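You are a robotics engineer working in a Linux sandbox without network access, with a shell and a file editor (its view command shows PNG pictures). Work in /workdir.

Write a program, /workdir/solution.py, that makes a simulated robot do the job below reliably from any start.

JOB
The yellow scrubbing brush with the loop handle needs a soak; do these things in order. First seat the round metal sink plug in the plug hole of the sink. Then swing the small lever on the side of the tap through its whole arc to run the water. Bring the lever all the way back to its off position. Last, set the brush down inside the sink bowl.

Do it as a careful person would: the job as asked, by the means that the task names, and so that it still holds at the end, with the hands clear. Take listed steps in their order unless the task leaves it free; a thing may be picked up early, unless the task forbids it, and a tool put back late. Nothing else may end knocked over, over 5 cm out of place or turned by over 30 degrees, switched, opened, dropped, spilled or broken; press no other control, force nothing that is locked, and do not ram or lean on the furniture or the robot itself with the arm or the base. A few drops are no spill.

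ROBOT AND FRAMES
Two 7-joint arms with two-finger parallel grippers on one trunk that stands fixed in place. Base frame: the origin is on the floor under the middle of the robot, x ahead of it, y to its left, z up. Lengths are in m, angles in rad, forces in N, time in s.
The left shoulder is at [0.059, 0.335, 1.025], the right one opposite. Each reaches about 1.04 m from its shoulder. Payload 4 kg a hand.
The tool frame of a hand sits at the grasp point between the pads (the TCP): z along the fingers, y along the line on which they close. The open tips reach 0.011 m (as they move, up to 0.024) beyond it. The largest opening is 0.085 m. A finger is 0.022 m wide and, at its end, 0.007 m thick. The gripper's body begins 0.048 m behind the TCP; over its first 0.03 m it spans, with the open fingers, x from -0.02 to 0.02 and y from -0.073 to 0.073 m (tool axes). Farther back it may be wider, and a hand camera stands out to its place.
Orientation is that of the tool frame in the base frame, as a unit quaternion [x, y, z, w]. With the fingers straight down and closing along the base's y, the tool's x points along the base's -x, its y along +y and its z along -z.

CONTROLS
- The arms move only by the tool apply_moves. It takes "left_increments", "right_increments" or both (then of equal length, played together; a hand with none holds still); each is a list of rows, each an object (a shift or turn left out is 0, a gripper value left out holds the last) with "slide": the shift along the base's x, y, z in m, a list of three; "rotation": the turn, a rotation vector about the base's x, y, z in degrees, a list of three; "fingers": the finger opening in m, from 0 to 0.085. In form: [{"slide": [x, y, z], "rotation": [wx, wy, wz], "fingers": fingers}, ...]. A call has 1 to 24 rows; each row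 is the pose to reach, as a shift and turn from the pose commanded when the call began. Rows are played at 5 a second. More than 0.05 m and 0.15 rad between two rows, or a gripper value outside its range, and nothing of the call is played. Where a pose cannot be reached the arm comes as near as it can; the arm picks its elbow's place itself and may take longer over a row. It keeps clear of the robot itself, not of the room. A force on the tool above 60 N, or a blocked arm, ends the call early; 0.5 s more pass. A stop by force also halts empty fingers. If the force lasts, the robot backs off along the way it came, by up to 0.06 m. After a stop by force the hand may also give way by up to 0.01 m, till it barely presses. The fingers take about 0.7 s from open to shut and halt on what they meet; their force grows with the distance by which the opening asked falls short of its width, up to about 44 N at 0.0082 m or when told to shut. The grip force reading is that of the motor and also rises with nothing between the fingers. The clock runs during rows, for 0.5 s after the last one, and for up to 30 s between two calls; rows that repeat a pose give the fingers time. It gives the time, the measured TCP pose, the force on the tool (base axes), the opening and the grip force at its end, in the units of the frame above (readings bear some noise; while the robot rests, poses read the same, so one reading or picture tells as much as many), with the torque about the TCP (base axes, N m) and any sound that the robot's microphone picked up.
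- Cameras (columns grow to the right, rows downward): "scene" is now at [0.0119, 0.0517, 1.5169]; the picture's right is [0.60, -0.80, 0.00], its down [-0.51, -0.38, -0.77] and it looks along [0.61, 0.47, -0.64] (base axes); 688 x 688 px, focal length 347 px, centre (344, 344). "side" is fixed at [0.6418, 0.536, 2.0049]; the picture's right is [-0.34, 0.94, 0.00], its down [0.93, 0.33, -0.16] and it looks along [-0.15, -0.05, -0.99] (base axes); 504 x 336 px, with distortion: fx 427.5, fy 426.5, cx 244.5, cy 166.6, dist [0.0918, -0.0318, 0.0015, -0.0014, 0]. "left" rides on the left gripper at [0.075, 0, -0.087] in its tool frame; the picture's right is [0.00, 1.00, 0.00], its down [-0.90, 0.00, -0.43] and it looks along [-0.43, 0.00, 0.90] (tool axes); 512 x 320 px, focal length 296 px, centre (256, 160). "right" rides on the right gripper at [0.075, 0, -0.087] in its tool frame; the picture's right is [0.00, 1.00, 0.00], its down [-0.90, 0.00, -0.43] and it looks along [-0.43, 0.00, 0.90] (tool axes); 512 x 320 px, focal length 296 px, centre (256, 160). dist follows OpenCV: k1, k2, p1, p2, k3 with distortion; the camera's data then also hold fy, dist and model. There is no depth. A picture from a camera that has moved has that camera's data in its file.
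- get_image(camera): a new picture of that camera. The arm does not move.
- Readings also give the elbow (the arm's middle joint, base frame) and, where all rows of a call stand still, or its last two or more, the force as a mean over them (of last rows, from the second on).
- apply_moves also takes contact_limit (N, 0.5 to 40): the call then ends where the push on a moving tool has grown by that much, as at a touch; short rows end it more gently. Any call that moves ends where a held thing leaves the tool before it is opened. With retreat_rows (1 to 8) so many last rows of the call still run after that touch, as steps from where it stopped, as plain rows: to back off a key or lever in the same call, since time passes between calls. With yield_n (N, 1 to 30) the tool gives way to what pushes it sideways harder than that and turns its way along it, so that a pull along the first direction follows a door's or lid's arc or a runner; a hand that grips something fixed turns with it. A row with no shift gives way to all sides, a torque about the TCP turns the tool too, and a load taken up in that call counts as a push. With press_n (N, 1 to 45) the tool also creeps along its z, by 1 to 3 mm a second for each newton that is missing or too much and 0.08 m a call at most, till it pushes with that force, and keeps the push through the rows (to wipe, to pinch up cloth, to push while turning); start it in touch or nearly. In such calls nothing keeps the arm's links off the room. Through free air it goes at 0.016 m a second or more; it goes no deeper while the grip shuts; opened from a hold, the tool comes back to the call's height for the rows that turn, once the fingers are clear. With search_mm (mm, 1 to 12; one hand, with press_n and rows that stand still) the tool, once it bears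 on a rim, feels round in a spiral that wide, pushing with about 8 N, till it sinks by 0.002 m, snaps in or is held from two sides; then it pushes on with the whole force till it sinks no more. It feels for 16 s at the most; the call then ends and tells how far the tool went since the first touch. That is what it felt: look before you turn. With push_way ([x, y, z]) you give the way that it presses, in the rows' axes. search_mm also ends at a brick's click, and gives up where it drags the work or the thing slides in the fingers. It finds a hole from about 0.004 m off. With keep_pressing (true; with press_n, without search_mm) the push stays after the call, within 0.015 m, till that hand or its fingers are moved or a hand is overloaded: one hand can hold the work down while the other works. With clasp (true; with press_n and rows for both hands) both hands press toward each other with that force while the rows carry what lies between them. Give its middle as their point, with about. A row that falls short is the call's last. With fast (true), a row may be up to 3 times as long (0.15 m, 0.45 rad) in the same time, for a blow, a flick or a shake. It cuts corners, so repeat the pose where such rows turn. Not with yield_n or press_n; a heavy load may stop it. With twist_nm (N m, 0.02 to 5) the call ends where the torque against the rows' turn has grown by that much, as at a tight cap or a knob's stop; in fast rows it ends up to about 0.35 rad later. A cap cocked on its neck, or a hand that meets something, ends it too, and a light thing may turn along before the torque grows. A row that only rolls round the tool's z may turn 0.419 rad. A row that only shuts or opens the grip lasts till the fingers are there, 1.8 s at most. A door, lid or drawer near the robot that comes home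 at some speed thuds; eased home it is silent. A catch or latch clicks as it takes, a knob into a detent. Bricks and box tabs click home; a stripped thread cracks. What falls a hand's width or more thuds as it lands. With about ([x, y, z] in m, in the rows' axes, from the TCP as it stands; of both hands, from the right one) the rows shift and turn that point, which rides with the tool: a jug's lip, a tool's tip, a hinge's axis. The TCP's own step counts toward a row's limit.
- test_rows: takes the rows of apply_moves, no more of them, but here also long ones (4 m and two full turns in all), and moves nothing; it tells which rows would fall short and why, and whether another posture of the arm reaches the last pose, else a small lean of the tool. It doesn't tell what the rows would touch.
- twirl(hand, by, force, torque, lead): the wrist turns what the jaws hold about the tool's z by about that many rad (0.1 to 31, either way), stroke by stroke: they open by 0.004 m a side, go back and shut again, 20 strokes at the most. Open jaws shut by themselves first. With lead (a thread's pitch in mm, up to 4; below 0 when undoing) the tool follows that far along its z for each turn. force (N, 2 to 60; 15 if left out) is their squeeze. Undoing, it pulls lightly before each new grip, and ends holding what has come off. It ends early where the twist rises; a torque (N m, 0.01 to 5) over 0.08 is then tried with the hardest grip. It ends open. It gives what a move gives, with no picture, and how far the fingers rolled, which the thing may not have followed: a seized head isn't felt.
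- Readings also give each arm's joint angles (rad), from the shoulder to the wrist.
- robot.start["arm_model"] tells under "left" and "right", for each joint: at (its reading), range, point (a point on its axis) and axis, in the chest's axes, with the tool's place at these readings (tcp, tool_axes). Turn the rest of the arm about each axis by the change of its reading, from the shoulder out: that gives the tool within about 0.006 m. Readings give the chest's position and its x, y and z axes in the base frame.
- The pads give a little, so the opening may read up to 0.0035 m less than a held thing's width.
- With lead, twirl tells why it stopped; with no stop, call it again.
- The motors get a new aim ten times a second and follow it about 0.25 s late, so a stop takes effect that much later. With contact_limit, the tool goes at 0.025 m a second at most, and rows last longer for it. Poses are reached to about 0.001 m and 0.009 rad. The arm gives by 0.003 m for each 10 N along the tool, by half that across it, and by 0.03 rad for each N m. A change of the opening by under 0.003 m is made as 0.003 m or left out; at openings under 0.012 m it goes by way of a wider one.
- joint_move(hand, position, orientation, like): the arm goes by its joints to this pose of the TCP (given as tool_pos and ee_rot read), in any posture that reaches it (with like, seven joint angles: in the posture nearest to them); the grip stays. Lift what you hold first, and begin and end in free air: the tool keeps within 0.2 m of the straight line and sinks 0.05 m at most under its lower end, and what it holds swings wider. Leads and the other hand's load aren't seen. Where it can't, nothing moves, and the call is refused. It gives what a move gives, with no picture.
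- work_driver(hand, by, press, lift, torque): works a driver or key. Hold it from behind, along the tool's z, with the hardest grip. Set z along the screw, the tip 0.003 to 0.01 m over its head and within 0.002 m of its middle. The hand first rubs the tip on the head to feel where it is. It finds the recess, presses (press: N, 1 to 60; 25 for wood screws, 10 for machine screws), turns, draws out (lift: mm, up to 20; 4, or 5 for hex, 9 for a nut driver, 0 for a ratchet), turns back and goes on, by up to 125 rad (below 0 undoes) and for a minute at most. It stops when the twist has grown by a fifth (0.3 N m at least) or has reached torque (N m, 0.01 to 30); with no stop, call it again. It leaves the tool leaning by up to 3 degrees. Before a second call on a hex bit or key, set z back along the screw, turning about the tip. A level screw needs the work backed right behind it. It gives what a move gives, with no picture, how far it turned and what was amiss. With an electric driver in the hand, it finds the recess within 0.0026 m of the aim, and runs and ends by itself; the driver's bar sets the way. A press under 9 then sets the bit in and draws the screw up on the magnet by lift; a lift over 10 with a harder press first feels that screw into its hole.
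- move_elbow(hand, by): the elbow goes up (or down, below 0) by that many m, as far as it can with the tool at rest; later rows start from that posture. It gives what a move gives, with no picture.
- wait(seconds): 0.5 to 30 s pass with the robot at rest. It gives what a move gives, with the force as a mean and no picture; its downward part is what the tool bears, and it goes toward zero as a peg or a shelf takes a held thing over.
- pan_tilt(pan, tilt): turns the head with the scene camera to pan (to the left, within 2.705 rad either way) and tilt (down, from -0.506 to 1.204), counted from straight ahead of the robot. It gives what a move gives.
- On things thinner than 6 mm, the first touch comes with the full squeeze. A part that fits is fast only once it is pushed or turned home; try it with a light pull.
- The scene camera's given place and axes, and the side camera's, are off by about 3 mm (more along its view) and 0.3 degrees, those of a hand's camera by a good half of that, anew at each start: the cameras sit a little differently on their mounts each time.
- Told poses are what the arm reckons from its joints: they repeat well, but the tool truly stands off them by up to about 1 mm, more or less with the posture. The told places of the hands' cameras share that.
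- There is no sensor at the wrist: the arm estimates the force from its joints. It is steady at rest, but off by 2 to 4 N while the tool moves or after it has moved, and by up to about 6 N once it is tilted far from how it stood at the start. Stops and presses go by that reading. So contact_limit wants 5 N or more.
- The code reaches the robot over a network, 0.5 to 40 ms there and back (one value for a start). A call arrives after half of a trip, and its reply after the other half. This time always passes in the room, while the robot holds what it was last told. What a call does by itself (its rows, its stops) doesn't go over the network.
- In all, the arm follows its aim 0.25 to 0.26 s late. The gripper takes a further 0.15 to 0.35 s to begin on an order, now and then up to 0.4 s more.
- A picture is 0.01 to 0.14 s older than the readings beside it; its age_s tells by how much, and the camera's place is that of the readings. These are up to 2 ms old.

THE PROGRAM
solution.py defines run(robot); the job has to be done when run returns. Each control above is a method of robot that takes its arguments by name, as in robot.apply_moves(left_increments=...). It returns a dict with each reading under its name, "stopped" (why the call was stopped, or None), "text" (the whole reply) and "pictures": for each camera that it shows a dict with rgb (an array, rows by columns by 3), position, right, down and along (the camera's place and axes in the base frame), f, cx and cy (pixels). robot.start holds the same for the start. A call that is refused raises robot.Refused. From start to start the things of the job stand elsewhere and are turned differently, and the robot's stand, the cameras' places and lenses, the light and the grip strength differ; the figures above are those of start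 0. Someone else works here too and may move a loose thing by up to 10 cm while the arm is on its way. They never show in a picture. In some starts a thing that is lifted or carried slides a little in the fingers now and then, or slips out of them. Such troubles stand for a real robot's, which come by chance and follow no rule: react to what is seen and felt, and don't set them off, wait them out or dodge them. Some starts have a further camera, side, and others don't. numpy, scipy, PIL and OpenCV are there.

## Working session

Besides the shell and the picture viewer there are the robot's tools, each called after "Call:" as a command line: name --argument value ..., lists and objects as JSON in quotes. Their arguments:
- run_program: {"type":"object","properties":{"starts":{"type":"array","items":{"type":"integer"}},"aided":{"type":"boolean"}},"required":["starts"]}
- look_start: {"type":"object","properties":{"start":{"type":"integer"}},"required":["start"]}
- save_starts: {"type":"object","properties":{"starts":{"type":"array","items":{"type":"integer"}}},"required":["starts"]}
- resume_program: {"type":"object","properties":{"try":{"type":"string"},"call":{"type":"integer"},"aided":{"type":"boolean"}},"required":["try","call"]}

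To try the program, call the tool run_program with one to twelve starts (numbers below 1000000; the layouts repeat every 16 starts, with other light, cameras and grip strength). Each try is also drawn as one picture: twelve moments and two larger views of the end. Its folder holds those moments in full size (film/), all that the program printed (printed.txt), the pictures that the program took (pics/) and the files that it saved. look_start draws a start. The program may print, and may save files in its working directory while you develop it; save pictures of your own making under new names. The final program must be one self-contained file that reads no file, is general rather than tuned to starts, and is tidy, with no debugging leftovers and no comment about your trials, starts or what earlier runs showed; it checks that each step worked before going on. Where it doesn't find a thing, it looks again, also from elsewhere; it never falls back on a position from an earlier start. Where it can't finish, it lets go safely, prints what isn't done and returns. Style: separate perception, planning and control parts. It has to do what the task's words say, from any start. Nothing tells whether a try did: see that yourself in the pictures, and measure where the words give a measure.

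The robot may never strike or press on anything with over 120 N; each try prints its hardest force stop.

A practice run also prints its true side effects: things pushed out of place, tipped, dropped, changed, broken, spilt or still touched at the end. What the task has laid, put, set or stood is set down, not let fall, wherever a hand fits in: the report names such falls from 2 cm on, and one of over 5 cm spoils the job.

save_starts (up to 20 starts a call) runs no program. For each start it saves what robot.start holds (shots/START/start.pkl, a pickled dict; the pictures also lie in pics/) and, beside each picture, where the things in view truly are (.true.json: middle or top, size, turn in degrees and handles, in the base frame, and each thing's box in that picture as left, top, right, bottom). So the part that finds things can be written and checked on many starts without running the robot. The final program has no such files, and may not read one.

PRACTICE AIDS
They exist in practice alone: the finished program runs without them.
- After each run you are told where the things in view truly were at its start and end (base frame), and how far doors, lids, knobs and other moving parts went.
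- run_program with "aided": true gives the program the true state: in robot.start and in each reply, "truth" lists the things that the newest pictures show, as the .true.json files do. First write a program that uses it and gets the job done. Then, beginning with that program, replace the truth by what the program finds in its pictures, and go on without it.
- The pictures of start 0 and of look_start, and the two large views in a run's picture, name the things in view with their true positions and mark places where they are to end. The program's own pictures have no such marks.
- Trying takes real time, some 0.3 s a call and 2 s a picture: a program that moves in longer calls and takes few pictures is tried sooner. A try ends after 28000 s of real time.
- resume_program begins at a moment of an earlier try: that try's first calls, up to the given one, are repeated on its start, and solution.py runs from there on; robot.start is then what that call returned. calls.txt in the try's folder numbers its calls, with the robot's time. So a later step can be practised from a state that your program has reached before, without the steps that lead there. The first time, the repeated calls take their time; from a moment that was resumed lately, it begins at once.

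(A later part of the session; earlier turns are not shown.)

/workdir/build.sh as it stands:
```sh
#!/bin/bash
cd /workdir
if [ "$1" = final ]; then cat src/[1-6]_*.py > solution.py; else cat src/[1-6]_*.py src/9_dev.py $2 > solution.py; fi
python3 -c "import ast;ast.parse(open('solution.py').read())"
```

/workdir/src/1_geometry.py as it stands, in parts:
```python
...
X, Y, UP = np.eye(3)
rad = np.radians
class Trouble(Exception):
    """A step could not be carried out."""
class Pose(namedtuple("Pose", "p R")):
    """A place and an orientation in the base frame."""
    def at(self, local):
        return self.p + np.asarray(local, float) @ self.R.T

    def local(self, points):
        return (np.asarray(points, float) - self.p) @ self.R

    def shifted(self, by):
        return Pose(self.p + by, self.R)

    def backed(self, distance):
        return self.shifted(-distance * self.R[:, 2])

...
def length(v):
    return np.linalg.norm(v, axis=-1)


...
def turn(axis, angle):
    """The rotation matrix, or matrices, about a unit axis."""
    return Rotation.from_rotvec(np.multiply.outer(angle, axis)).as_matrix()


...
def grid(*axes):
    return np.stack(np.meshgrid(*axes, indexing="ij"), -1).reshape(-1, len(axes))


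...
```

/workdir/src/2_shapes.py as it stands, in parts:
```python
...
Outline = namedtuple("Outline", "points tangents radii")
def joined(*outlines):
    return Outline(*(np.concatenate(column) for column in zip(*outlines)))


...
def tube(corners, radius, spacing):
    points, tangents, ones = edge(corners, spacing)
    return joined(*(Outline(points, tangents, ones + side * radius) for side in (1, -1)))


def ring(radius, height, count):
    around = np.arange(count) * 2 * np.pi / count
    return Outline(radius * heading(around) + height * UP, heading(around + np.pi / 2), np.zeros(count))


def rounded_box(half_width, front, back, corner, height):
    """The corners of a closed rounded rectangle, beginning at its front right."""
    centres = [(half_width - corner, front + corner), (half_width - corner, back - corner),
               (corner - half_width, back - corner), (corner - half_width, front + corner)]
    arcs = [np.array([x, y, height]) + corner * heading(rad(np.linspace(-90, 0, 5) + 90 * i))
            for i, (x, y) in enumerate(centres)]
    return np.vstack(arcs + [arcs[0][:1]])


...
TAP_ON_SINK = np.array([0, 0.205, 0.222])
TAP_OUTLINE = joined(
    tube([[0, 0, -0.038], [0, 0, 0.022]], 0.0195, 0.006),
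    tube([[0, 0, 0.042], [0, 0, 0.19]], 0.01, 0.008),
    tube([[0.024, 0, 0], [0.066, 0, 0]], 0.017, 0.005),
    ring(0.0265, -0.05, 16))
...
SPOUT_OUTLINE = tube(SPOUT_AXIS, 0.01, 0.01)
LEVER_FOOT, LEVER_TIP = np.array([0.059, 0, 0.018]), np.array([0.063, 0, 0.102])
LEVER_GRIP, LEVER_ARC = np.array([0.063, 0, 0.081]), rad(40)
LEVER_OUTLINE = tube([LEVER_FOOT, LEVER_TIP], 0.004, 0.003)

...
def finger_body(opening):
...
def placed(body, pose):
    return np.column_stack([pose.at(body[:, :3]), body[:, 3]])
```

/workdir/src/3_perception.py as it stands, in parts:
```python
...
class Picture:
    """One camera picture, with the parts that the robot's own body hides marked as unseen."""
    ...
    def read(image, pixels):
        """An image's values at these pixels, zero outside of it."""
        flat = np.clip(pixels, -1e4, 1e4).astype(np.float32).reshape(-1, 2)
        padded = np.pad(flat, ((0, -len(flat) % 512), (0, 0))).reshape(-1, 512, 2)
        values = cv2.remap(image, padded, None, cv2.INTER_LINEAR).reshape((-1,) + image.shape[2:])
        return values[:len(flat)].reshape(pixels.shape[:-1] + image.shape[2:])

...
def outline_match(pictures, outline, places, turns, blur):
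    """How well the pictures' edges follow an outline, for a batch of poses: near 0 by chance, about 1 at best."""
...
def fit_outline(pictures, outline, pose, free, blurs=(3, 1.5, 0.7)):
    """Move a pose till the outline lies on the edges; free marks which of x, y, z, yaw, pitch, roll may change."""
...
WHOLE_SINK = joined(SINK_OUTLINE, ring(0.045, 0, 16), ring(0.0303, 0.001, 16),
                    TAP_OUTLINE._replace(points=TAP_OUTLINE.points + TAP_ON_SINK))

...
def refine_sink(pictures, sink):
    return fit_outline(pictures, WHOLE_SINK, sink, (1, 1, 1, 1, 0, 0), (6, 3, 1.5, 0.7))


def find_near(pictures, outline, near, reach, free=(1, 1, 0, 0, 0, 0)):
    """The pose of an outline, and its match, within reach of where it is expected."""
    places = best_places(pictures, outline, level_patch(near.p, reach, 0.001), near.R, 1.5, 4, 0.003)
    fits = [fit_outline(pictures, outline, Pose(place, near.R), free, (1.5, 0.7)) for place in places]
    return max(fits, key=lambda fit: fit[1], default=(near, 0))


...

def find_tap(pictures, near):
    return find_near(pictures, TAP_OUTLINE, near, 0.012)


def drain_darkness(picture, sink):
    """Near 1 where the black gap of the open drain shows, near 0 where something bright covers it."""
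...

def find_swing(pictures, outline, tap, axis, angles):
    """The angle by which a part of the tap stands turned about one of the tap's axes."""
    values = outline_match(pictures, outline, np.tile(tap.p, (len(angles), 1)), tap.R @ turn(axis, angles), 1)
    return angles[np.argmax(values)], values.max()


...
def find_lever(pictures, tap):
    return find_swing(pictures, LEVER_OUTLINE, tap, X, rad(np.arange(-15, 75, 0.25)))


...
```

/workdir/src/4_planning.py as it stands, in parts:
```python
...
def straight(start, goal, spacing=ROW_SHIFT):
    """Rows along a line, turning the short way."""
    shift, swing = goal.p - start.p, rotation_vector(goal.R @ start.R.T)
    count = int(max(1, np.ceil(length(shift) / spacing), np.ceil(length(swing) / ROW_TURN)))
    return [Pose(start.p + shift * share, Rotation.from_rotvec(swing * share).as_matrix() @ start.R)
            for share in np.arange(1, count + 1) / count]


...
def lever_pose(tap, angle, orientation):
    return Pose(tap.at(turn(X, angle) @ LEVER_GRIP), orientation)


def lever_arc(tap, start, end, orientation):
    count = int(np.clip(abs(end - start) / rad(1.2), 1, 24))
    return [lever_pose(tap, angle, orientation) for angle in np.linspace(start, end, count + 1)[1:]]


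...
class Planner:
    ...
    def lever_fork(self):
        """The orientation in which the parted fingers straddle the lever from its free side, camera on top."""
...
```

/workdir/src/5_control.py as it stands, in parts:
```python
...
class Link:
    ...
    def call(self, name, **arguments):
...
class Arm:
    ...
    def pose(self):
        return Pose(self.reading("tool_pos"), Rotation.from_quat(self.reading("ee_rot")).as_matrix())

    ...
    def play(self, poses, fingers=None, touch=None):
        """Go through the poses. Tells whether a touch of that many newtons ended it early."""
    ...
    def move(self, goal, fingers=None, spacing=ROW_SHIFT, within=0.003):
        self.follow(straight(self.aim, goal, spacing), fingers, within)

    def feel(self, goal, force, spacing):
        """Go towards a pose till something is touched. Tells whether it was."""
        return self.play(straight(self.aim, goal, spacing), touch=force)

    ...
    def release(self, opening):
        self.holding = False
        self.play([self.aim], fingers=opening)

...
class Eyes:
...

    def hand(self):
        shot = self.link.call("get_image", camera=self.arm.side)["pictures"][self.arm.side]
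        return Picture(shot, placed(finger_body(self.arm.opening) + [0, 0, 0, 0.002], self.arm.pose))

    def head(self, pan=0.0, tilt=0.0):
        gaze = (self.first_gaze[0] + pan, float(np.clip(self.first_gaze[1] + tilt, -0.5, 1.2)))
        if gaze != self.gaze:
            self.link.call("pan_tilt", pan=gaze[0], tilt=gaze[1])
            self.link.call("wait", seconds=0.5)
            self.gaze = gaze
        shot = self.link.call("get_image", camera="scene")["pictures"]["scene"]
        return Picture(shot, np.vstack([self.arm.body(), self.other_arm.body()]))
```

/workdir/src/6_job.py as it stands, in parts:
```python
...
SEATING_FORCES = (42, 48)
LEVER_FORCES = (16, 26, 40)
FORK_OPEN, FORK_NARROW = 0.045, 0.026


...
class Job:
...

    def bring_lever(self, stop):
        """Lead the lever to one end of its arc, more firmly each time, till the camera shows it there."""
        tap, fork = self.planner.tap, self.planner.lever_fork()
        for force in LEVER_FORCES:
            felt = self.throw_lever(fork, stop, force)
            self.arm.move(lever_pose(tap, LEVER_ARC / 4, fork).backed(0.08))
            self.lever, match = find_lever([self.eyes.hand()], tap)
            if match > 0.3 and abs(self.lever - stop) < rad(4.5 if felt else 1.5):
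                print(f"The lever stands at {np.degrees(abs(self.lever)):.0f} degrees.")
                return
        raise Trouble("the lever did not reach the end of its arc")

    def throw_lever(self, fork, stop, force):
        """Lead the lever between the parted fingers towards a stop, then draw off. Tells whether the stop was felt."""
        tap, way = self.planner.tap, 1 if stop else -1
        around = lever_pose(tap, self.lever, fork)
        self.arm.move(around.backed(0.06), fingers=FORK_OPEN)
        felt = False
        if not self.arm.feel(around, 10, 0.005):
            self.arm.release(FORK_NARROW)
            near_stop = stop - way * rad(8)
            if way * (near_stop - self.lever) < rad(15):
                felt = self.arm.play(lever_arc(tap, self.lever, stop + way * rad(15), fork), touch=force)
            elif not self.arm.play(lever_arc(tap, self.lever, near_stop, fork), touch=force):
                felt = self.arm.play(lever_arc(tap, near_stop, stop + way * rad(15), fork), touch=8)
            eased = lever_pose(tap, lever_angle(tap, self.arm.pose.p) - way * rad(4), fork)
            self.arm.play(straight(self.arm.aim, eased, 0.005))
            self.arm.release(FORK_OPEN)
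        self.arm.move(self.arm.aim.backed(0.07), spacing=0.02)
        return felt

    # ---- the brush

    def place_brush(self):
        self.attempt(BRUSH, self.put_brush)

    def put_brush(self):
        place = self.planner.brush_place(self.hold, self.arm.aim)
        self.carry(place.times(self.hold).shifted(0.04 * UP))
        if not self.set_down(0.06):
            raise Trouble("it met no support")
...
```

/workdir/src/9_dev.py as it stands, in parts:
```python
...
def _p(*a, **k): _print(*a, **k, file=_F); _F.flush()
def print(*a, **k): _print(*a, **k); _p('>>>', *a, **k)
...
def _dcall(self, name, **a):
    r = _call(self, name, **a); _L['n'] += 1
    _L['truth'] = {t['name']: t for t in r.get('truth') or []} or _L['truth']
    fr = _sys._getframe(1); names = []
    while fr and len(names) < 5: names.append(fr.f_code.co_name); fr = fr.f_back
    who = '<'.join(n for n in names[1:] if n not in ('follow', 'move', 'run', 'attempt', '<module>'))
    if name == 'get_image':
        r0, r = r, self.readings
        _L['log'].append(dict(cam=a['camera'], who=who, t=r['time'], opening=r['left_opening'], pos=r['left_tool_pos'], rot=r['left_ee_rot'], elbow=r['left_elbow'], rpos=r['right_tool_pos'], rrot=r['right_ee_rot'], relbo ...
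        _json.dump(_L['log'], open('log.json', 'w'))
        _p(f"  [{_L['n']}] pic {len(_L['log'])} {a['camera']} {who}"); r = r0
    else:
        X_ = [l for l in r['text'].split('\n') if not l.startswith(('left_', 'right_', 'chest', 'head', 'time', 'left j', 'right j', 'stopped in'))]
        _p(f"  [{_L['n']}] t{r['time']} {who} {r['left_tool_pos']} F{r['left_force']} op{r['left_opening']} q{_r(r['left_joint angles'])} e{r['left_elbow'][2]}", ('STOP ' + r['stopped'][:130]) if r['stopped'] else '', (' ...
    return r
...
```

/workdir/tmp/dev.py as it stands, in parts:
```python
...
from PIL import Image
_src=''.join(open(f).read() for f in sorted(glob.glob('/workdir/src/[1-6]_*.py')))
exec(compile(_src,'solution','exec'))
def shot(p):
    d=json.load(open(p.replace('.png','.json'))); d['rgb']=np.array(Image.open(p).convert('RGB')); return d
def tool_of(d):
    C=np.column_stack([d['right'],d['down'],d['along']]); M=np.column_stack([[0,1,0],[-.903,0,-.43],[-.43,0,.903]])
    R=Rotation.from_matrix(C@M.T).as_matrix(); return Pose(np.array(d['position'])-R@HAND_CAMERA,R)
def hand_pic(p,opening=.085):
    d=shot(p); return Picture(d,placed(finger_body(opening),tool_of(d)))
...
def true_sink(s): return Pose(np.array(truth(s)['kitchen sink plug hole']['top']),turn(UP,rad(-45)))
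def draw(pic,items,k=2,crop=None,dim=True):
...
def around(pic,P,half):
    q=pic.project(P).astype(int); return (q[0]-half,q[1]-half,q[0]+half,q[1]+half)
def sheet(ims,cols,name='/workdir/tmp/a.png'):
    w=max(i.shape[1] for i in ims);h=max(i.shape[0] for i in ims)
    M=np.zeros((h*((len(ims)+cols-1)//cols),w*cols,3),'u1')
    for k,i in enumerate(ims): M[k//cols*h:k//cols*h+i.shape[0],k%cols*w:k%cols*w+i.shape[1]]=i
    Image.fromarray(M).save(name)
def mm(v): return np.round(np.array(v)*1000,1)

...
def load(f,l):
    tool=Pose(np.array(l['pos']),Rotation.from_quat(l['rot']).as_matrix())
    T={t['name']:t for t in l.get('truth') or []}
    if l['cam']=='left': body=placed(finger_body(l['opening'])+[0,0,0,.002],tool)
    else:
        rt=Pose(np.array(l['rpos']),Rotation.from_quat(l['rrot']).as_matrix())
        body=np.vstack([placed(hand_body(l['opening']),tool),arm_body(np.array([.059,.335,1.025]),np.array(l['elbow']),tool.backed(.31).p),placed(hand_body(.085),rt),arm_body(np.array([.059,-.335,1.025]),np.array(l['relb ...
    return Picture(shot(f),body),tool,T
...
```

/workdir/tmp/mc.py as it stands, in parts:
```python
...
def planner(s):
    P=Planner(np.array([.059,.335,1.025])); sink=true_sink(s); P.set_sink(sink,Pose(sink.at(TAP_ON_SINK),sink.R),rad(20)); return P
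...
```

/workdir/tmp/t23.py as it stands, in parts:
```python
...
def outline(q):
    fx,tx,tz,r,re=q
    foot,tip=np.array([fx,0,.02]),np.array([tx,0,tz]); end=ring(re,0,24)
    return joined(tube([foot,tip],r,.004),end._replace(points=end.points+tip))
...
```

```bash
cd /workdir && python3 - <<'EOF'
def sub(p,*pairs):
    p='/workdir/src/'+p; s=open(p).read()
    for a,b in pairs:
        assert s.count(a)==1,(p,a,s.count(a)); s=s.replace(a,b)
    open(p,'w').write(s)
sub('2_shapes.py',
('''def rounded_box(''','''def moved(outline, pose):
    return Outline(pose.at(outline.points), outline.tangents @ pose.R.T, outline.radii)


def rounded_box('''),
('np.array([0.059, 0, 0.018]), np.array([0.063, 0, 0.102])','np.array([0.0577, 0, 0.02]), np.array([0.064, 0, 0.1045])'),
('np.array([0.063, 0, 0.081])','np.array([0.0622, 0, 0.081])'),
('''LEVER_OUTLINE = tube([LEVER_FOOT, LEVER_TIP], 0.004, 0.003)''',
'''LEVER_OUTLINE = joined(tube([LEVER_FOOT, LEVER_TIP], 0.0046, 0.004),
                       moved(ring(0.0049, 0, 24), Pose(LEVER_TIP, np.eye(3))))'''))
sub('3_perception.py',
('''                    TAP_OUTLINE._replace(points=TAP_OUTLINE.points + TAP_ON_SINK))''','''                    moved(TAP_OUTLINE, Pose(TAP_ON_SINK, np.eye(3))))'''),
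('''def find_tap(pictures, near):
    return find_near(pictures, TAP_OUTLINE, near, 0.012)


''',''),
('''def find_swing(pictures, outline, tap, axis, angles):
    """The angle by which a part of the tap stands turned about one of the tap's axes."""
    values = outline_match(pictures, outline, np.tile(tap.p, (len(angles), 1)), tap.R @ turn(axis, angles), 1)
    return angles[np.argmax(values)], values.max()
''','''def find_swing(pictures, outline, tap, axis, angles, slack=(0.0,)):
    """The angle by which a part of the tap stands turned about one of the tap's axes; its place may have slack."""
    turns = tap.R @ turn(axis, angles)
    values = np.max([outline_match(pictures, outline, np.tile(tap.at(offset), (len(angles), 1)), turns, 1)
                     - 30 * length(offset) for offset in grid(slack, slack, slack)], 0)
    return angles[np.argmax(values)], values.max()
'''),
('''    return find_swing(pictures, LEVER_OUTLINE, tap, X, rad(np.arange(-15, 75, 0.25)))
''','''    return find_swing(pictures, LEVER_OUTLINE, tap, X, rad(np.arange(-15, 60, 0.25)), (-0.001, 0, 0.001))


def find_tap(pictures, near):
    """The tap's pose and its match: first from its body, then from its body and its lever together."""
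    fits = []
    for rise in (-0.003, 0, 0.003):
        tap, _ = find_near(pictures, TAP_OUTLINE, near.shifted(rise * UP), 0.012)
        lever = moved(LEVER_OUTLINE, Pose(np.zeros(3), turn(X, find_lever(pictures, tap)[0])))
        fits.append(fit_outline(pictures, joined(TAP_OUTLINE, lever), tap, (1, 1, 1, 0, 0, 0)))
    return max(fits, key=lambda fit: fit[1])
'''))
EOF
cat > tmp/t24.py <<'EOF'
exec(open('/workdir/tmp/dev.py').read())
S=pickle.load(open('tmp/lever.pkl','rb')); rng=np.random.default_rng(0)
runs={}
for x,p,Rm,a in S: runs.setdefault(x[0].split('/pics')[0],[]).append((load(*x)[0],a))
for s in (112,113,114,115,116,117,118,119):
    d=f'runs/014_start{s}'; fs=sorted(glob.glob(d+'/pics/*_left.png'))[1:]; sink=true_sink(s)
    fs=[f for f in fs if length(tool_of(shot(f)).p-sink.at(TAP_ON_SINK+[.1,-.1,.1]))<.2 and tool_of(shot(f)).R[2,2]>-.7]
    runs[d]=[(hand_pic(f,.085 if i<2 else .045),np.nan) for i,f in enumerate(fs)]
for d,pics in runs.items():
    sink=true_sink(int(d.split('start')[1]))
    for k in range(2):
        t=time.time(); tap,m=find_tap([p for p,a in pics[:2]],Pose(sink.at(TAP_ON_SINK+rng.uniform(-.005,.005,3)),sink.R))
        print(d[5:],mm(sink.local(tap.p)-TAP_ON_SINK),round(m,2),f'{time.time()-t:.1f}s',' '.join(f'{np.degrees(r[0]):.1f}/{a:.0f}({r[1]:.2f})' for p,a in pics[1:] for r in [find_lever([p],tap)]))
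EOF
python3 tmp/t24.py
```

```text
007_start0 [-1.   0.4  0.9] 0.59 1.2s -0.8/-0(0.62) 40.5/40(0.69) -0.8/0(0.65)
007_start0 [-0.3  0.   1.8] 0.59 1.1s -0.5/-0(0.62) 40.5/40(0.70) -0.5/0(0.66)
008_start1 [-0.8  2.1 -3.5] 0.61 1.2s -0.5/-0(0.61) 39.5/40(0.57) 0.0/-0(0.63)
008_start1 [-1.1  2.2 -3.7] 0.61 1.1s -0.8/-0(0.60) 39.5/40(0.56) 0.0/-0(0.62)
008_start2 [ 0.6 -0.3 -0.5] 0.63 1.1s -1.2/-0(0.64) 39.0/40(0.55) 0.0/-0(0.64)
008_start2 [ 0.7 -0.4 -0.3] 0.63 1.1s -1.0/-0(0.64) 38.8/40(0.55) -0.8/-0(0.64)
008_start3 [ 2.4 -0.  -0.8] 0.62 1.1s 0.0/-0(0.65) 39.5/40(0.58) -0.8/-0(0.67)
008_start3 [ 2.4 -0.2 -0.8] 0.62 1.1s -0.8/-0(0.65) 39.5/40(0.59) -0.8/-0(0.67)
008_start4 [ 3.9 -1.2  1.6] 0.62 1.2s 0.5/-0(0.64) 39.2/40(0.54) -0.2/-0(0.65)
008_start4 [ 3.8 -1.2  1.5] 0.62 1.2s 0.5/-0(0.65) 39.2/40(0.54) -0.2/-0(0.65)
008_start5 [ 5.7  1.7 -1. ] 0.63 1.2s 0.0/-0(0.70) 40.0/40(0.60) 0.2/0(0.71)
008_start5 [ 5.5  1.8 -1.4] 0.63 1.2s 0.0/-0(0.69) 39.8/40(0.60) 0.0/0(0.71)
008_start6 [ 2.3  2.6 -1.4] 0.64 1.1s -0.2/-0(0.67) 40.2/40(0.57) 0.0/0(0.66)
008_start6 [ 2.4  2.5 -1.3] 0.64 1.1s -0.2/-0(0.67) 40.2/40(0.57) -0.2/0(0.67)
010_start13 [ 4.1 -3.3  1.8] 0.58 1.1s -0.2/-0(0.64) 40.5/40(0.63) 0.2/-0(0.63)
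010_start13 [ 4.1 -3.4  1.8] 0.58 1.1s -0.2/-0(0.64) 40.5/40(0.63) 0.2/-0(0.64)
010_start14 [ 3.9 -0.5  6.7] 0.59 1.1s 1.2/-0(0.66) 40.0/40(0.46) 1.5/0(0.57)
010_start14 [ 4.9 -1.1  8.5] 0.54 1.2s 1.8/-0(0.61) 40.0/40(0.46) 1.2/0(0.53)
010_start15 [-1.6 -0.5 -2.8] 0.58 1.2s 0.0/-0(0.63) 41.0/40(0.53) -0.2/-0(0.49)
010_start15 [-1.3 -0.6 -2.5] 0.58 1.1s 0.0/-0(0.63) 40.5/40(0.54) 0.0/-0(0.49)
015_start113 [ 0.8  0.9 -2.1] 0.63 1.1s -0.5/-0(0.64) 41.0/40(0.44) 0.0/0(0.69)
015_start113 [ 1.1  0.7 -1.6] 0.63 1.1s -0.2/-0(0.64) 41.0/40(0.44) 0.0/0(0.69)
015_start115 [-0.7  0.8  0.1] 0.64 1.1s -0.2/-0(0.67) 27.8/28(0.63) 40.2/40(0.47) 39.8/40(0.50) -0.8/0(0.54)
015_start115 [-0.9  1.1 -0.1] 0.64 1.1s -0.2/-0(0.68) 28.0/28(0.64) 40.5/40(0.49) 39.8/40(0.49) -0.8/0(0.54)
014_start112 [ 3.  -1.4 -1.8] 0.62 1.2s -0.8/nan(0.65) 39.8/nan(0.44) -0.8/nan(0.52)
014_start112 [ 2.7 -1.3 -2.3] 0.61 1.1s -0.8/nan(0.64) 40.2/nan(0.45) -1.0/nan(0.51)
014_start113 [ 2.  -0.5  0.3] 0.64 1.2s 0.0/nan(0.66) 38.5/nan(0.50) 0.5/nan(0.66)
014_start113 [ 1.9 -0.4  0.2] 0.64 1.2s 0.0/nan(0.66) 38.5/nan(0.51) 0.5/nan(0.66)
014_start114 [ 2.8 -2.2  0.2] 0.61 1.2s -0.5/nan(0.68) 32.0/nan(0.51) 40.2/nan(0.46) -0.5/nan(0.54)
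014_start114 [ 2.8 -2.1  0.2] 0.61 1.2s -0.5/nan(0.68) 32.0/nan(0.51) 40.2/nan(0.46) -0.5/nan(0.54)
014_start115 [-1.   1.  -0.5] 0.63 1.3s -0.5/nan(0.65) 39.8/nan(0.39) 39.8/nan(0.41) 40.0/nan(0.39) -0.5/nan(0.52)
014_start115 [-0.8  0.5  0. ] 0.63 1.2s -0.5/nan(0.64) 39.8/nan(0.37) 39.8/nan(0.40) 39.8/nan(0.38) -0.8/nan(0.52)
014_start116 [ -7.5   8.3 -13.6] 0.5 1.4s -1.5/nan(0.54) 42.2/nan(0.54) -3.0/nan(0.52)
014_start116 [ -6.6   7.6 -12.2] 0.49 1.3s -1.2/nan(0.54) 42.0/nan(0.56) -2.8/nan(0.54)
014_start117 [ 1.6 -0.9 -1. ] 0.65 1.2s -0.5/nan(0.69) 40.2/nan(0.50) -0.5/nan(0.58)
014_start117 [ 1.5 -1.  -1.3] 0.65 1.2s -0.8/nan(0.68) 40.2/nan(0.50) -0.8/nan(0.58)
014_start118 [ 2.1 -0.6 -0.9] 0.62 1.2s -0.2/nan(0.65) 40.2/nan(0.47) -0.2/nan(0.51)
014_start118 [ 2.  -0.8 -1.1] 0.62 1.2s -0.5/nan(0.64) 40.0/nan(0.46) -0.5/nan(0.51)
014_start119 [ 2.4 -2.3  2.7] 0.65 1.2s -0.2/nan(0.70) 40.0/nan(0.44) 0.2/nan(0.62)
014_start119 [ 2.2 -2.4  2.6] 0.65 1.2s -0.5/nan(0.69) 40.2/nan(0.42) 0.0/nan(0.61)
```

```bash
cd /workdir && cat > tmp/t25.py <<'EOF'
exec(open('/workdir/tmp/dev.py').read())
s=116; d=f'runs/014_start{s}'; fs=sorted(glob.glob(d+'/pics/*_left.png'))[1:]; sink=true_sink(s)
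sk,m=refine_sink([hand_pic(f) for f in fs[:2]],sink); print('sink',mm(sink.local(sk.p)),m)
fs=[f for f in fs if length(tool_of(shot(f)).p-sink.at(TAP_ON_SINK+[.1,-.1,.1]))<.2 and tool_of(shot(f)).R[2,2]>-.7]
P=[hand_pic(f) for f in fs[:2]]; true=Pose(sink.at(TAP_ON_SINK),sink.R); both=joined(TAP_OUTLINE,LEVER_OUTLINE)
for z in np.arange(-.015,.0121,.003):
    a,m=find_near(P,TAP_OUTLINE,true.shifted(z*UP),.012); b,mb=find_near(P,both,true.shifted(z*UP),.012)
    print(round(z*1000),mm(true.local(a.p)),round(m,2),mm(true.local(b.p)),round(mb,2))
t,_=find_tap(P,true); b,_=find_near(P,both,true,.012)
sheet([draw(p,[(both,q,(255,0,0))],k=2.2,crop=around(p,true.at([.03,0,.06]),100)) for q in (t,b) for p in P],4)
EOF
python3 tmp/t25.py
```

```text
sink [ 3.  -0.9 -1.5] 0.8471710890097636
-15 [ -8.1   8.5 -15. ] 0.5 [ -7.9   9.1 -15. ] 0.39
-12 [ -6.9   7.5 -12. ] 0.52 [ -6.4   7.4 -12. ] 0.44
-9 [-5.2  5.8 -9. ] 0.54 [-4.7  5.5 -9. ] 0.45
-6 [-3.3  2.6 -6. ] 0.52 [-3.  3. -6.] 0.43
-3 [-1.7  1.3 -3. ] 0.52 [ 1.4  1.8 -3. ] 0.41
0 [-0.8  0.3  0. ] 0.48 [ 4.  -0.2  0. ] 0.41
3 [-0.1 -0.5  3. ] 0.45 [-0.8 -0.3  3. ] 0.39
6 [ 0.9 -2.4  6. ] 0.41 [ 0.4 -2.3  6. ] 0.38
9 [ 7.8 -3.4  9. ] 0.37 [ 2.  -4.1  9. ] 0.35
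12 [-8.6  9.3 12. ] 0.42 [ 8.1 -3.9 12. ] 0.34
```

View /workdir/tmp/a.png

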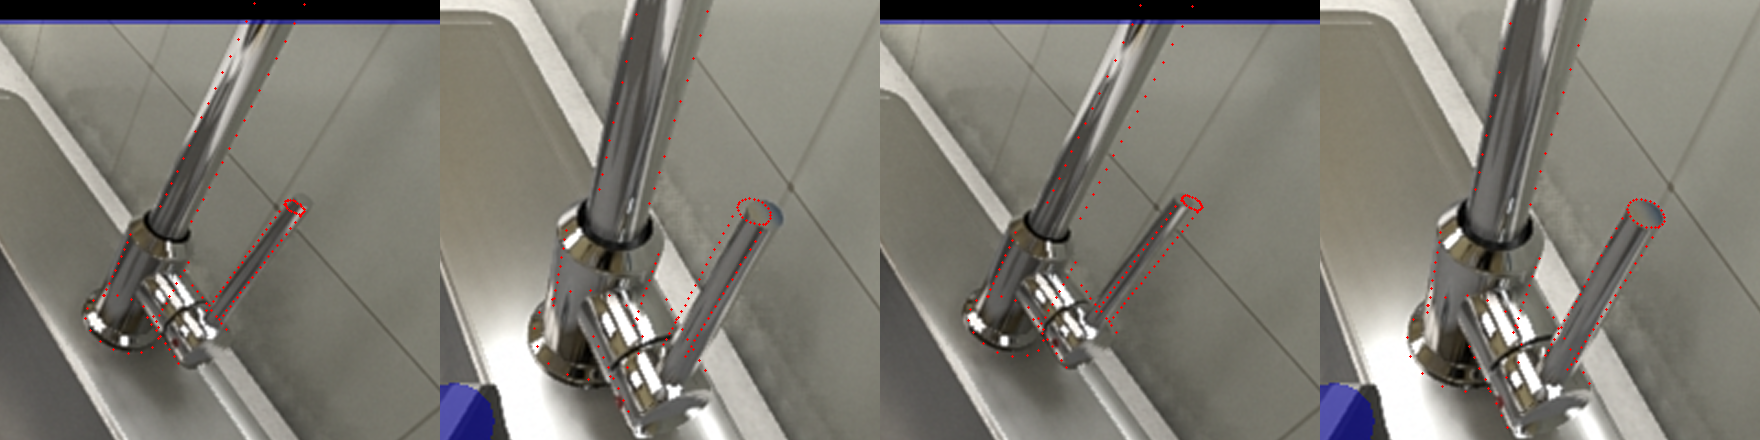

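```bash
cd /workdir && cat > tmp/t26.py <<'EOF'
exec(open('/workdir/tmp/dev.py').read())
both=joined(TAP_OUTLINE,LEVER_OUTLINE)
for d in sorted(glob.glob('runs/01[045]_start*')):
    s=int(d.split('start')[1]); fs=sorted(glob.glob(d+'/pics/*_left.png'))[1:]; sink=true_sink(s); true=Pose(sink.at(TAP_ON_SINK),sink.R)
    ages=[json.load(open(f.replace('.png','.json'))).get('age_s') for f in fs]
    fs=[f for f in fs if length(tool_of(shot(f)).p-sink.at(TAP_ON_SINK+[.1,-.1,.1]))<.2 and tool_of(shot(f)).R[2,2]>-.7]
    out=[]
    for f in fs[:2]+fs[-1:]:
        a,m=find_near([hand_pic(f)],both,true,.012); out.append(f"age {shot(f).get('age_s')} {mm(true.local(a.p))[:2]} m{m:.2f}")
    print(d[5:],' | '.join(out))
print(ages)
EOF
python3 tmp/t26.py; cat runs/014_start116/pics/$(ls runs/014_start116/pics | grep left.json | tail -1)
```

```text
010_start13 age 0.023 [ 2.9 -1.4] m0.50 | age 0.033 [ 3. -2.] m0.62 | age 0.049 [ 3.5 -2.1] m0.63
010_start14 age 0.126 [-2.  8.] m0.56 | age 0.102 [-0.8  3.2] m0.66 | age 0.122 [-0.9  3. ] m0.62
010_start15 age 0.043 [ 0.6 -3.8] m0.53 | age 0.027 [ 0.4 -2.4] m0.59 | age 0.045 [ 0.5 -2.4] m0.54
014_start112 age 0.048 [ 4.3 -2.9] m0.59 | age 0.018 [ 4.3 -1.9] m0.65 | age 0.039 [ 4.5 -2.3] m0.55
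014_start113 age 0.056 [ 1.4 -0.3] m0.64 | age 0.036 [ 2.  -0.6] m0.67 | age 0.053 [ 2.6 -0.9] m0.64
014_start114 age 0.04 [ 1.8 -0.8] m0.56 | age 0.019 [ 2.9 -1.7] m0.66 | age 0.02 [ 2.6 -1.4] m0.55
014_start115 age 0.05 [-0.9  0.9] m0.60 | age 0.035 [-0.4  0.9] m0.66 | age 0.037 [-1.2  1.7] m0.57
014_start116 age 0.109 [ 0.7 -2.6] m0.58 | age 0.119 [ 3.9 -0.1] m0.68 | age 0.119 [2.2 0.3] m0.64
014_start117 age 0.028 [ 2.9 -2.6] m0.64 | age 0.035 [ 2.1 -1. ] m0.67 | age 0.036 [ 2.6 -1.2] m0.60
014_start118 age 0.019 [ 2.6 -1.2] m0.59 | age 0.024 [ 2.9 -1.2] m0.66 | age 0.024 [ 3.  -1.4] m0.56
014_start119 age 0.131 [-0.1  1.5] m0.59 | age 0.115 [0.5 0.2] m0.65 | age 0.14 [-0.5 -0.6] m0.60
015_start113 age 0.054 [ 1.8 -1.2] m0.63 | age 0.05 [ 2.7 -0.5] m0.67 | age 0.032 [ 2.4 -1. ] m0.66
015_start115 age 0.046 [-1.1  1.4] m0.59 | age 0.044 [-0.7  1.2] m0.68 | age 0.023 [-0.1  0.5] m0.58
[0.026, 0.024, 0.042, 0.035, 0.037, 0.028, 0.04, 0.03, 0.046, 0.044, 0.048, 0.039, 0.028, 0.023]
{"position": [0.3043, 0.6905, 0.9592], "right": [0.4948, 0.869, -0.0015], "down": [0.7273, -0.4132, 0.548], "along": [0.4755, -0.2722, -0.8365], "f": 296.0, "cx": 256.0, "cy": 160.0, "age_s": 0.122}
```

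```bash
cd /workdir && python3 - <<'EOF'
def sub(p,*pairs):
    p='/workdir/src/'+p; s=open(p).read()
    for a,b in pairs:
        assert s.count(a)==1,(p,a,s.count(a)); s=s.replace(a,b)
    open(p,'w').write(s)
sub('3_perception.py',
('''joined(TAP_OUTLINE, lever), tap, (1, 1, 1, 0, 0, 0)))''','''joined(TAP_OUTLINE, lever), tap, (1, 1, 0, 0, 0, 0)))'''))
sub('5_control.py',
('''    def hand(self):
        shot = self.link.call("get_image", camera=self.arm.side)["pictures"][self.arm.side]
        return Picture(shot, placed(finger_body(self.arm.opening) + [0, 0, 0, 0.002], self.arm.pose))
''','''    def shot(self, camera):
        """A picture is older than the pose told with it, so the robot first comes to rest."""
        self.link.call("wait", seconds=0.5)
        return self.link.call("get_image", camera=camera)["pictures"][camera]

    def hand(self):
        shot = self.shot(self.arm.side)
        return Picture(shot, placed(finger_body(self.arm.opening) + [0, 0, 0, 0.002], self.arm.pose))
'''),
('''            self.link.call("wait", seconds=0.5)
            self.gaze = gaze
        shot = self.link.call("get_image", camera="scene")["pictures"]["scene"]
''','''            self.gaze = gaze
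        shot = self.shot("scene")
'''))
s=open('/workdir/src/6_job.py').read()
a=s.index('    def bring_lever'); b=s.index('    # ---- the brush')
s=s[:a]+'''    def bring_lever(self, stop):
        """Lead the lever to one end of its arc, more firmly each time, till touch and sight agree that it is there."""
        tap, fork, way = self.planner.tap, self.planner.lever_fork(), 1 if stop else -1
        for firmness, tolerance in enumerate(LEVER_TOLERANCES, 1):
            felt_at = self.throw_lever(fork, stop, way, firmness)
            self.arm.move(lever_pose(tap, LEVER_ARC / 4, fork).backed(0.08), fingers=0.085)
            seen_at, match = find_lever([self.eyes.hand()], tap)
            self.lever = seen_at if match > 0.25 or felt_at is None else felt_at
            if felt_at is not None and way * (stop - self.lever) < tolerance:
                print(f"The lever is against its stop at {np.degrees(abs(self.lever)):.0f} degrees.")
                return
        raise Trouble("the lever did not reach the end of its arc")

    def throw_lever(self, fork, stop, way, firmness):
        """Straddle the lever, push it to a stop and draw off. Gives the angle at which the stop was felt, or None."""
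        tap = self.planner.tap
        around = lever_pose(tap, self.lever, fork)
        self.arm.move(around.backed(0.06), fingers=FORK_OPEN)
        felt_at = None
        if not self.arm.feel(around, 10, 0.005):
            self.arm.release(FORK_NARROW)
            stalled = self.push_lever(fork, stop, way, firmness)
            eased = lever_angle(tap, self.arm.pose.p) - way * FORK_PLAY
            felt_at = eased if stalled else None
            self.arm.play(straight(self.arm.aim, lever_pose(tap, eased, fork), 0.005))
            self.arm.release(FORK_OPEN)
        self.arm.move(self.arm.aim.backed(0.07), spacing=0.02)
        return felt_at

    def push_lever(self, fork, stop, way, firmness):
        """Along the arc, then on in short steps. Tells whether the hand stalled for as many steps as asked."""
        tap, aim, stalls = self.planner.tap, stop + way * (FORK_PLAY + LEVER_STEP), 0
        if self.arm.play(lever_arc(tap, self.lever, aim, fork), touch=40):
            return False
        for _ in range(10):
            before = lever_angle(tap, self.arm.pose.p)
            aim += way * LEVER_STEP
            self.arm.play([lever_pose(tap, aim, fork)] * 2)
            stalls += way * (lever_angle(tap, self.arm.pose.p) - before) < 0.4 * LEVER_STEP
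            if stalls == firmness:
                return True
        return False

'''+s[b:]
s=s.replace('''LEVER_FORCES = (16, 26, 40)
FORK_OPEN, FORK_NARROW = 0.045, 0.026
''','''LEVER_STEP, LEVER_TOLERANCES = rad(2), rad([1.5, 3, 7])
FORK_OPEN, FORK_NARROW, FORK_PLAY = 0.045, 0.026, rad(4)
''')
open('/workdir/src/6_job.py','w').write(s)
s=open('/workdir/src/9_dev.py').read()
s=s.replace("'attempt', '<module>'))","'attempt', '<module>', 'hand', 'head'))").replace("while fr and len(names) < 5","while fr and len(names) < (6 if name in ('get_image', 'wait') else 5)")
s=s.replace("    else:\n        X_ =","    elif name != 'wait':\n        X_ =")
s+='''
_la = lever_angle
def lever_angle(tap, p):
    a = _la(tap, p); _p('      tool angle', round(float(np.degrees(a)), 2)); return a
'''
open('/workdir/src/9_dev.py','w').write(s)
EOF
./build.sh && awk 'length>120{print FILENAME": "FNR": "length}' src/[1-6]*.py
```

```text
(no output)
```

Call:
run_program --starts '[113,115,116,114]' --aided true

```text
start 113: the program ran to its end; ended at 162 s after 110 calls; force stops 0; side effects: none; picture: runs/016_start113/film.png
truly, at the start (base frame, m): plug middle [0.444, 0.277, 0.923], turned 31.0 degrees; kitchen sink plug hole top [0.398, 0.766, 0.74], turned -45.0 degrees; tap lever middle [0.585, 0.869, 0.982], turned to -0.0 degrees (shut 0.0, open 40.0); scrubbing brush middle [0.589, 0.181, 0.952], turned -70.0 degrees; sink bowl inside top [0.377, 0.745, 0.74], turned -45.0 degrees; sponge middle [0.683, 0.262, 0.926]
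truly, at the end (base frame, m): plug middle [0.398, 0.766, 0.754], turned 85.0 degrees; kitchen sink plug hole top [0.398, 0.766, 0.74], turned -45.0 degrees; tap lever middle [0.585, 0.869, 0.982], turned to -0.0 degrees (shut 0.0, open 40.0); scrubbing brush middle [0.384, 0.646, 0.782], turned -30.0 degrees; sink bowl inside top [0.377, 0.745, 0.74], turned -45.0 degrees; pump valve middle [0.364, -0.673, 0.99], turned to -0.0 degrees (shut 0.0, open 90.0); tap spout middle [0.51, 0.84, 1.182], turned to 20.0 degrees (shut 0.0, open 60.0)
truly, parts that move: tap lever turns from 0 (shut) to 40 (open) degrees: -0 at the start, -0 to 40 on the way, -0 at the end; tap spout turns from 0 (shut) to 60 (open) degrees: 20 at the start, 20 to 20 on the way, 20 at the end; top drawer slides from 0 (shut) to 475 (open) mm: 0 at the start, 0 to 0 on the way, 0 at the end; right kitchen window bolt slides from 0 (shut) to 26 (open) mm: -0 at the start, -0 to -0 on the way, -0 at the end; left kitchen window bolt slides from 0 (shut) to 26 (open) mm: -0 at the start, -0 to -0 on the way, -0 at the end; second drawer slides from 0 (shut) to 475 (open) mm: 0 at the start, 0 to 0 on the way, 0 at the end; pump valve turns from 0 (shut) to 90 (open) degrees: -0 at the start, -0 to -0 on the way, -0 at the end
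The plug is pressed in 1.6 mm off centre and holds under a light pull.
The lever is against its stop at 41 degrees.
The lever is against its stop at 0 degrees.
The brush rests in the bowl.
The job is done.

start 115: the program ran to its end; ended at 162 s after 105 calls; force stops 0; side effects: none; picture: runs/016_start115/film.png
truly, at the start (base frame, m): plug middle [0.501, 0.477, 0.923], turned -120.0 degrees; kitchen sink plug hole top [0.363, 0.801, 0.74], turned -45.0 degrees; tap lever middle [0.55, 0.904, 0.982], turned to -0.0 degrees (shut 0.0, open 40.0); scrubbing brush middle [0.54, 0.242, 0.952], turned -21.0 degrees; sink bowl inside top [0.342, 0.78, 0.74], turned -45.0 degrees; sponge middle [0.653, 0.354, 0.926]
truly, at the end (base frame, m): plug middle [0.362, 0.802, 0.754], turned -83.0 degrees; kitchen sink plug hole top [0.363, 0.801, 0.74], turned -45.0 degrees; tap lever middle [0.55, 0.904, 0.982], turned to -0.0 degrees (shut 0.0, open 40.0); scrubbing brush middle [0.264, 0.864, 0.782], turned 60.0 degrees; sink bowl inside top [0.342, 0.78, 0.74], turned -45.0 degrees; pump valve middle [0.329, -0.637, 0.99], turned to -0.0 degrees (shut 0.0, open 90.0)
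truly, parts that move: tap lever turns from 0 (shut) to 40 (open) degrees: -0 at the start, -0 to 40 on the way, -0 at the end; tap spout turns from 0 (shut) to 60 (open) degrees: 20 at the start, 20 to 20 on the way, 20 at the end; top drawer slides from 0 (shut) to 475 (open) mm: 0 at the start, 0 to 0 on the way, 0 at the end; right kitchen window bolt slides from 0 (shut) to 26 (open) mm: -0 at the start, -0 to -0 on the way, -0 at the end; left kitchen window bolt slides from 0 (shut) to 26 (open) mm: -0 at the start, -0 to -0 on the way, -0 at the end; second drawer slides from 0 (shut) to 475 (open) mm: 0 at the start, 0 to 0 on the way, 0 at the end; pump valve turns from 0 (shut) to 90 (open) degrees: -0 at the start, -0 to -0 on the way, -0 at the end
The plug is pressed in 0.4 mm off centre and holds under a light pull.
The lever is against its stop at 40 degrees.
The lever is against its stop at 0 degrees.
The brush rests in the bowl.
The job is done.

start 116: the program ran to its end; ended at 146 s after 97 calls; force stops 0; side effects: none; picture: runs/016_start116/film.png
truly, at the start (base frame, m): plug middle [0.601, 0.385, 0.923], turned -14.0 degrees; kitchen sink plug hole top [0.398, 0.766, 0.74], turned -45.0 degrees; tap lever middle [0.585, 0.869, 0.982], turned to -0.0 degrees (shut 0.0, open 40.0); scrubbing brush middle [0.464, 0.294, 0.952], turned -66.0 degrees; sink bowl inside top [0.377, 0.745, 0.74], turned -45.0 degrees; sponge middle [0.681, 0.31, 0.926]
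truly, at the end (base frame, m): plug middle [0.398, 0.767, 0.754], turned 26.0 degrees; kitchen sink plug hole top [0.398, 0.766, 0.74], turned -45.0 degrees; tap lever middle [0.585, 0.869, 0.982], turned to 0.0 degrees (shut 0.0, open 40.0); scrubbing brush middle [0.386, 0.643, 0.782], turned -30.0 degrees; sink bowl inside top [0.377, 0.745, 0.74], turned -45.0 degrees; pump valve middle [0.364, -0.673, 0.99], turned to -0.0 degrees (shut 0.0, open 90.0); tap spout middle [0.51, 0.84, 1.182], turned to 20.0 degrees (shut 0.0, open 60.0)
truly, parts that move: tap lever turns from 0 (shut) to 40 (open) degrees: -0 at the start, -0 to 40 on the way, 0 at the end; tap spout turns from 0 (shut) to 60 (open) degrees: 20 at the start, 20 to 20 on the way, 20 at the end; top drawer slides from 0 (shut) to 475 (open) mm: 0 at the start, 0 to 0 on the way, 0 at the end; second drawer slides from 0 (shut) to 475 (open) mm: 0 at the start, 0 to 0 on the way, 0 at the end; right kitchen window bolt slides from 0 (shut) to 26 (open) mm: -0 at the start, -0 to -0 on the way, -0 at the end; left kitchen window bolt slides from 0 (shut) to 26 (open) mm: -0 at the start, -0 to -0 on the way, -0 at the end; right sink cupboard door turns from 0 (shut) to 94 (open) degrees: 0 at the start, 0 to 0 on the way, 0 at the end; pump valve turns from 0 (shut) to 90 (open) degrees: -0 at the start, -0 to -0 on the way, -0 at the end
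The plug is pressed in 1.7 mm off centre and holds under a light pull.
The lever is against its stop at 41 degrees.
The lever is against its stop at 1 degrees.
The brush rests in the bowl.
The job is done.

start 114: the program ran to its end; ended at 154 s after 103 calls; force stops 0; side effects: none; picture: runs/016_start114/film.png
truly, at the start (base frame, m): plug middle [0.467, 0.382, 0.923], turned -5.0 degrees; kitchen sink plug hole top [0.398, 0.766, 0.74], turned -45.0 degrees; tap lever middle [0.585, 0.869, 0.982], turned to -0.0 degrees (shut 0.0, open 40.0); scrubbing brush middle [0.54, 0.227, 0.952], turned -104.0 degrees; sink bowl inside top [0.377, 0.745, 0.74], turned -45.0 degrees; sponge middle [0.694, 0.324, 0.926]
truly, at the end (base frame, m): plug middle [0.398, 0.766, 0.754], turned 35.0 degrees; kitchen sink plug hole top [0.398, 0.766, 0.74], turned -45.0 degrees; tap lever middle [0.585, 0.869, 0.982], turned to -0.0 degrees (shut 0.0, open 40.0); scrubbing brush middle [0.383, 0.642, 0.782], turned -30.0 degrees; sink bowl inside top [0.377, 0.745, 0.74], turned -45.0 degrees; pump valve middle [0.364, -0.673, 0.99], turned to -0.0 degrees (shut 0.0, open 90.0); tap spout middle [0.51, 0.84, 1.182], turned to 20.0 degrees (shut 0.0, open 60.0)
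truly, parts that move: tap lever turns from 0 (shut) to 40 (open) degrees: -0 at the start, -0 to 40 on the way, -0 at the end; tap spout turns from 0 (shut) to 60 (open) degrees: 20 at the start, 20 to 20 on the way, 20 at the end; right kitchen window bolt slides from 0 (shut) to 26 (open) mm: -0 at the start, -0 to -0 on the way, -0 at the end; left kitchen window bolt slides from 0 (shut) to 26 (open) mm: -0 at the start, -0 to -0 on the way, -0 at the end; top drawer slides from 0 (shut) to 475 (open) mm: 0 at the start, 0 to 0 on the way, 0 at the end; right sink cupboard door turns from 0 (shut) to 94 (open) degrees: 0 at the start, 0 to 0 on the way, 0 at the end; pump valve turns from 0 (shut) to 90 (open) degrees: -0 at the start, -0 to -0 on the way, -0 at the end
The plug is pressed in 0.4 mm off centre and holds under a light pull.
The lever is against its stop at 40 degrees.
The lever is against its stop at 0 degrees.
The brush rests in the bowl.
The job is done.
```

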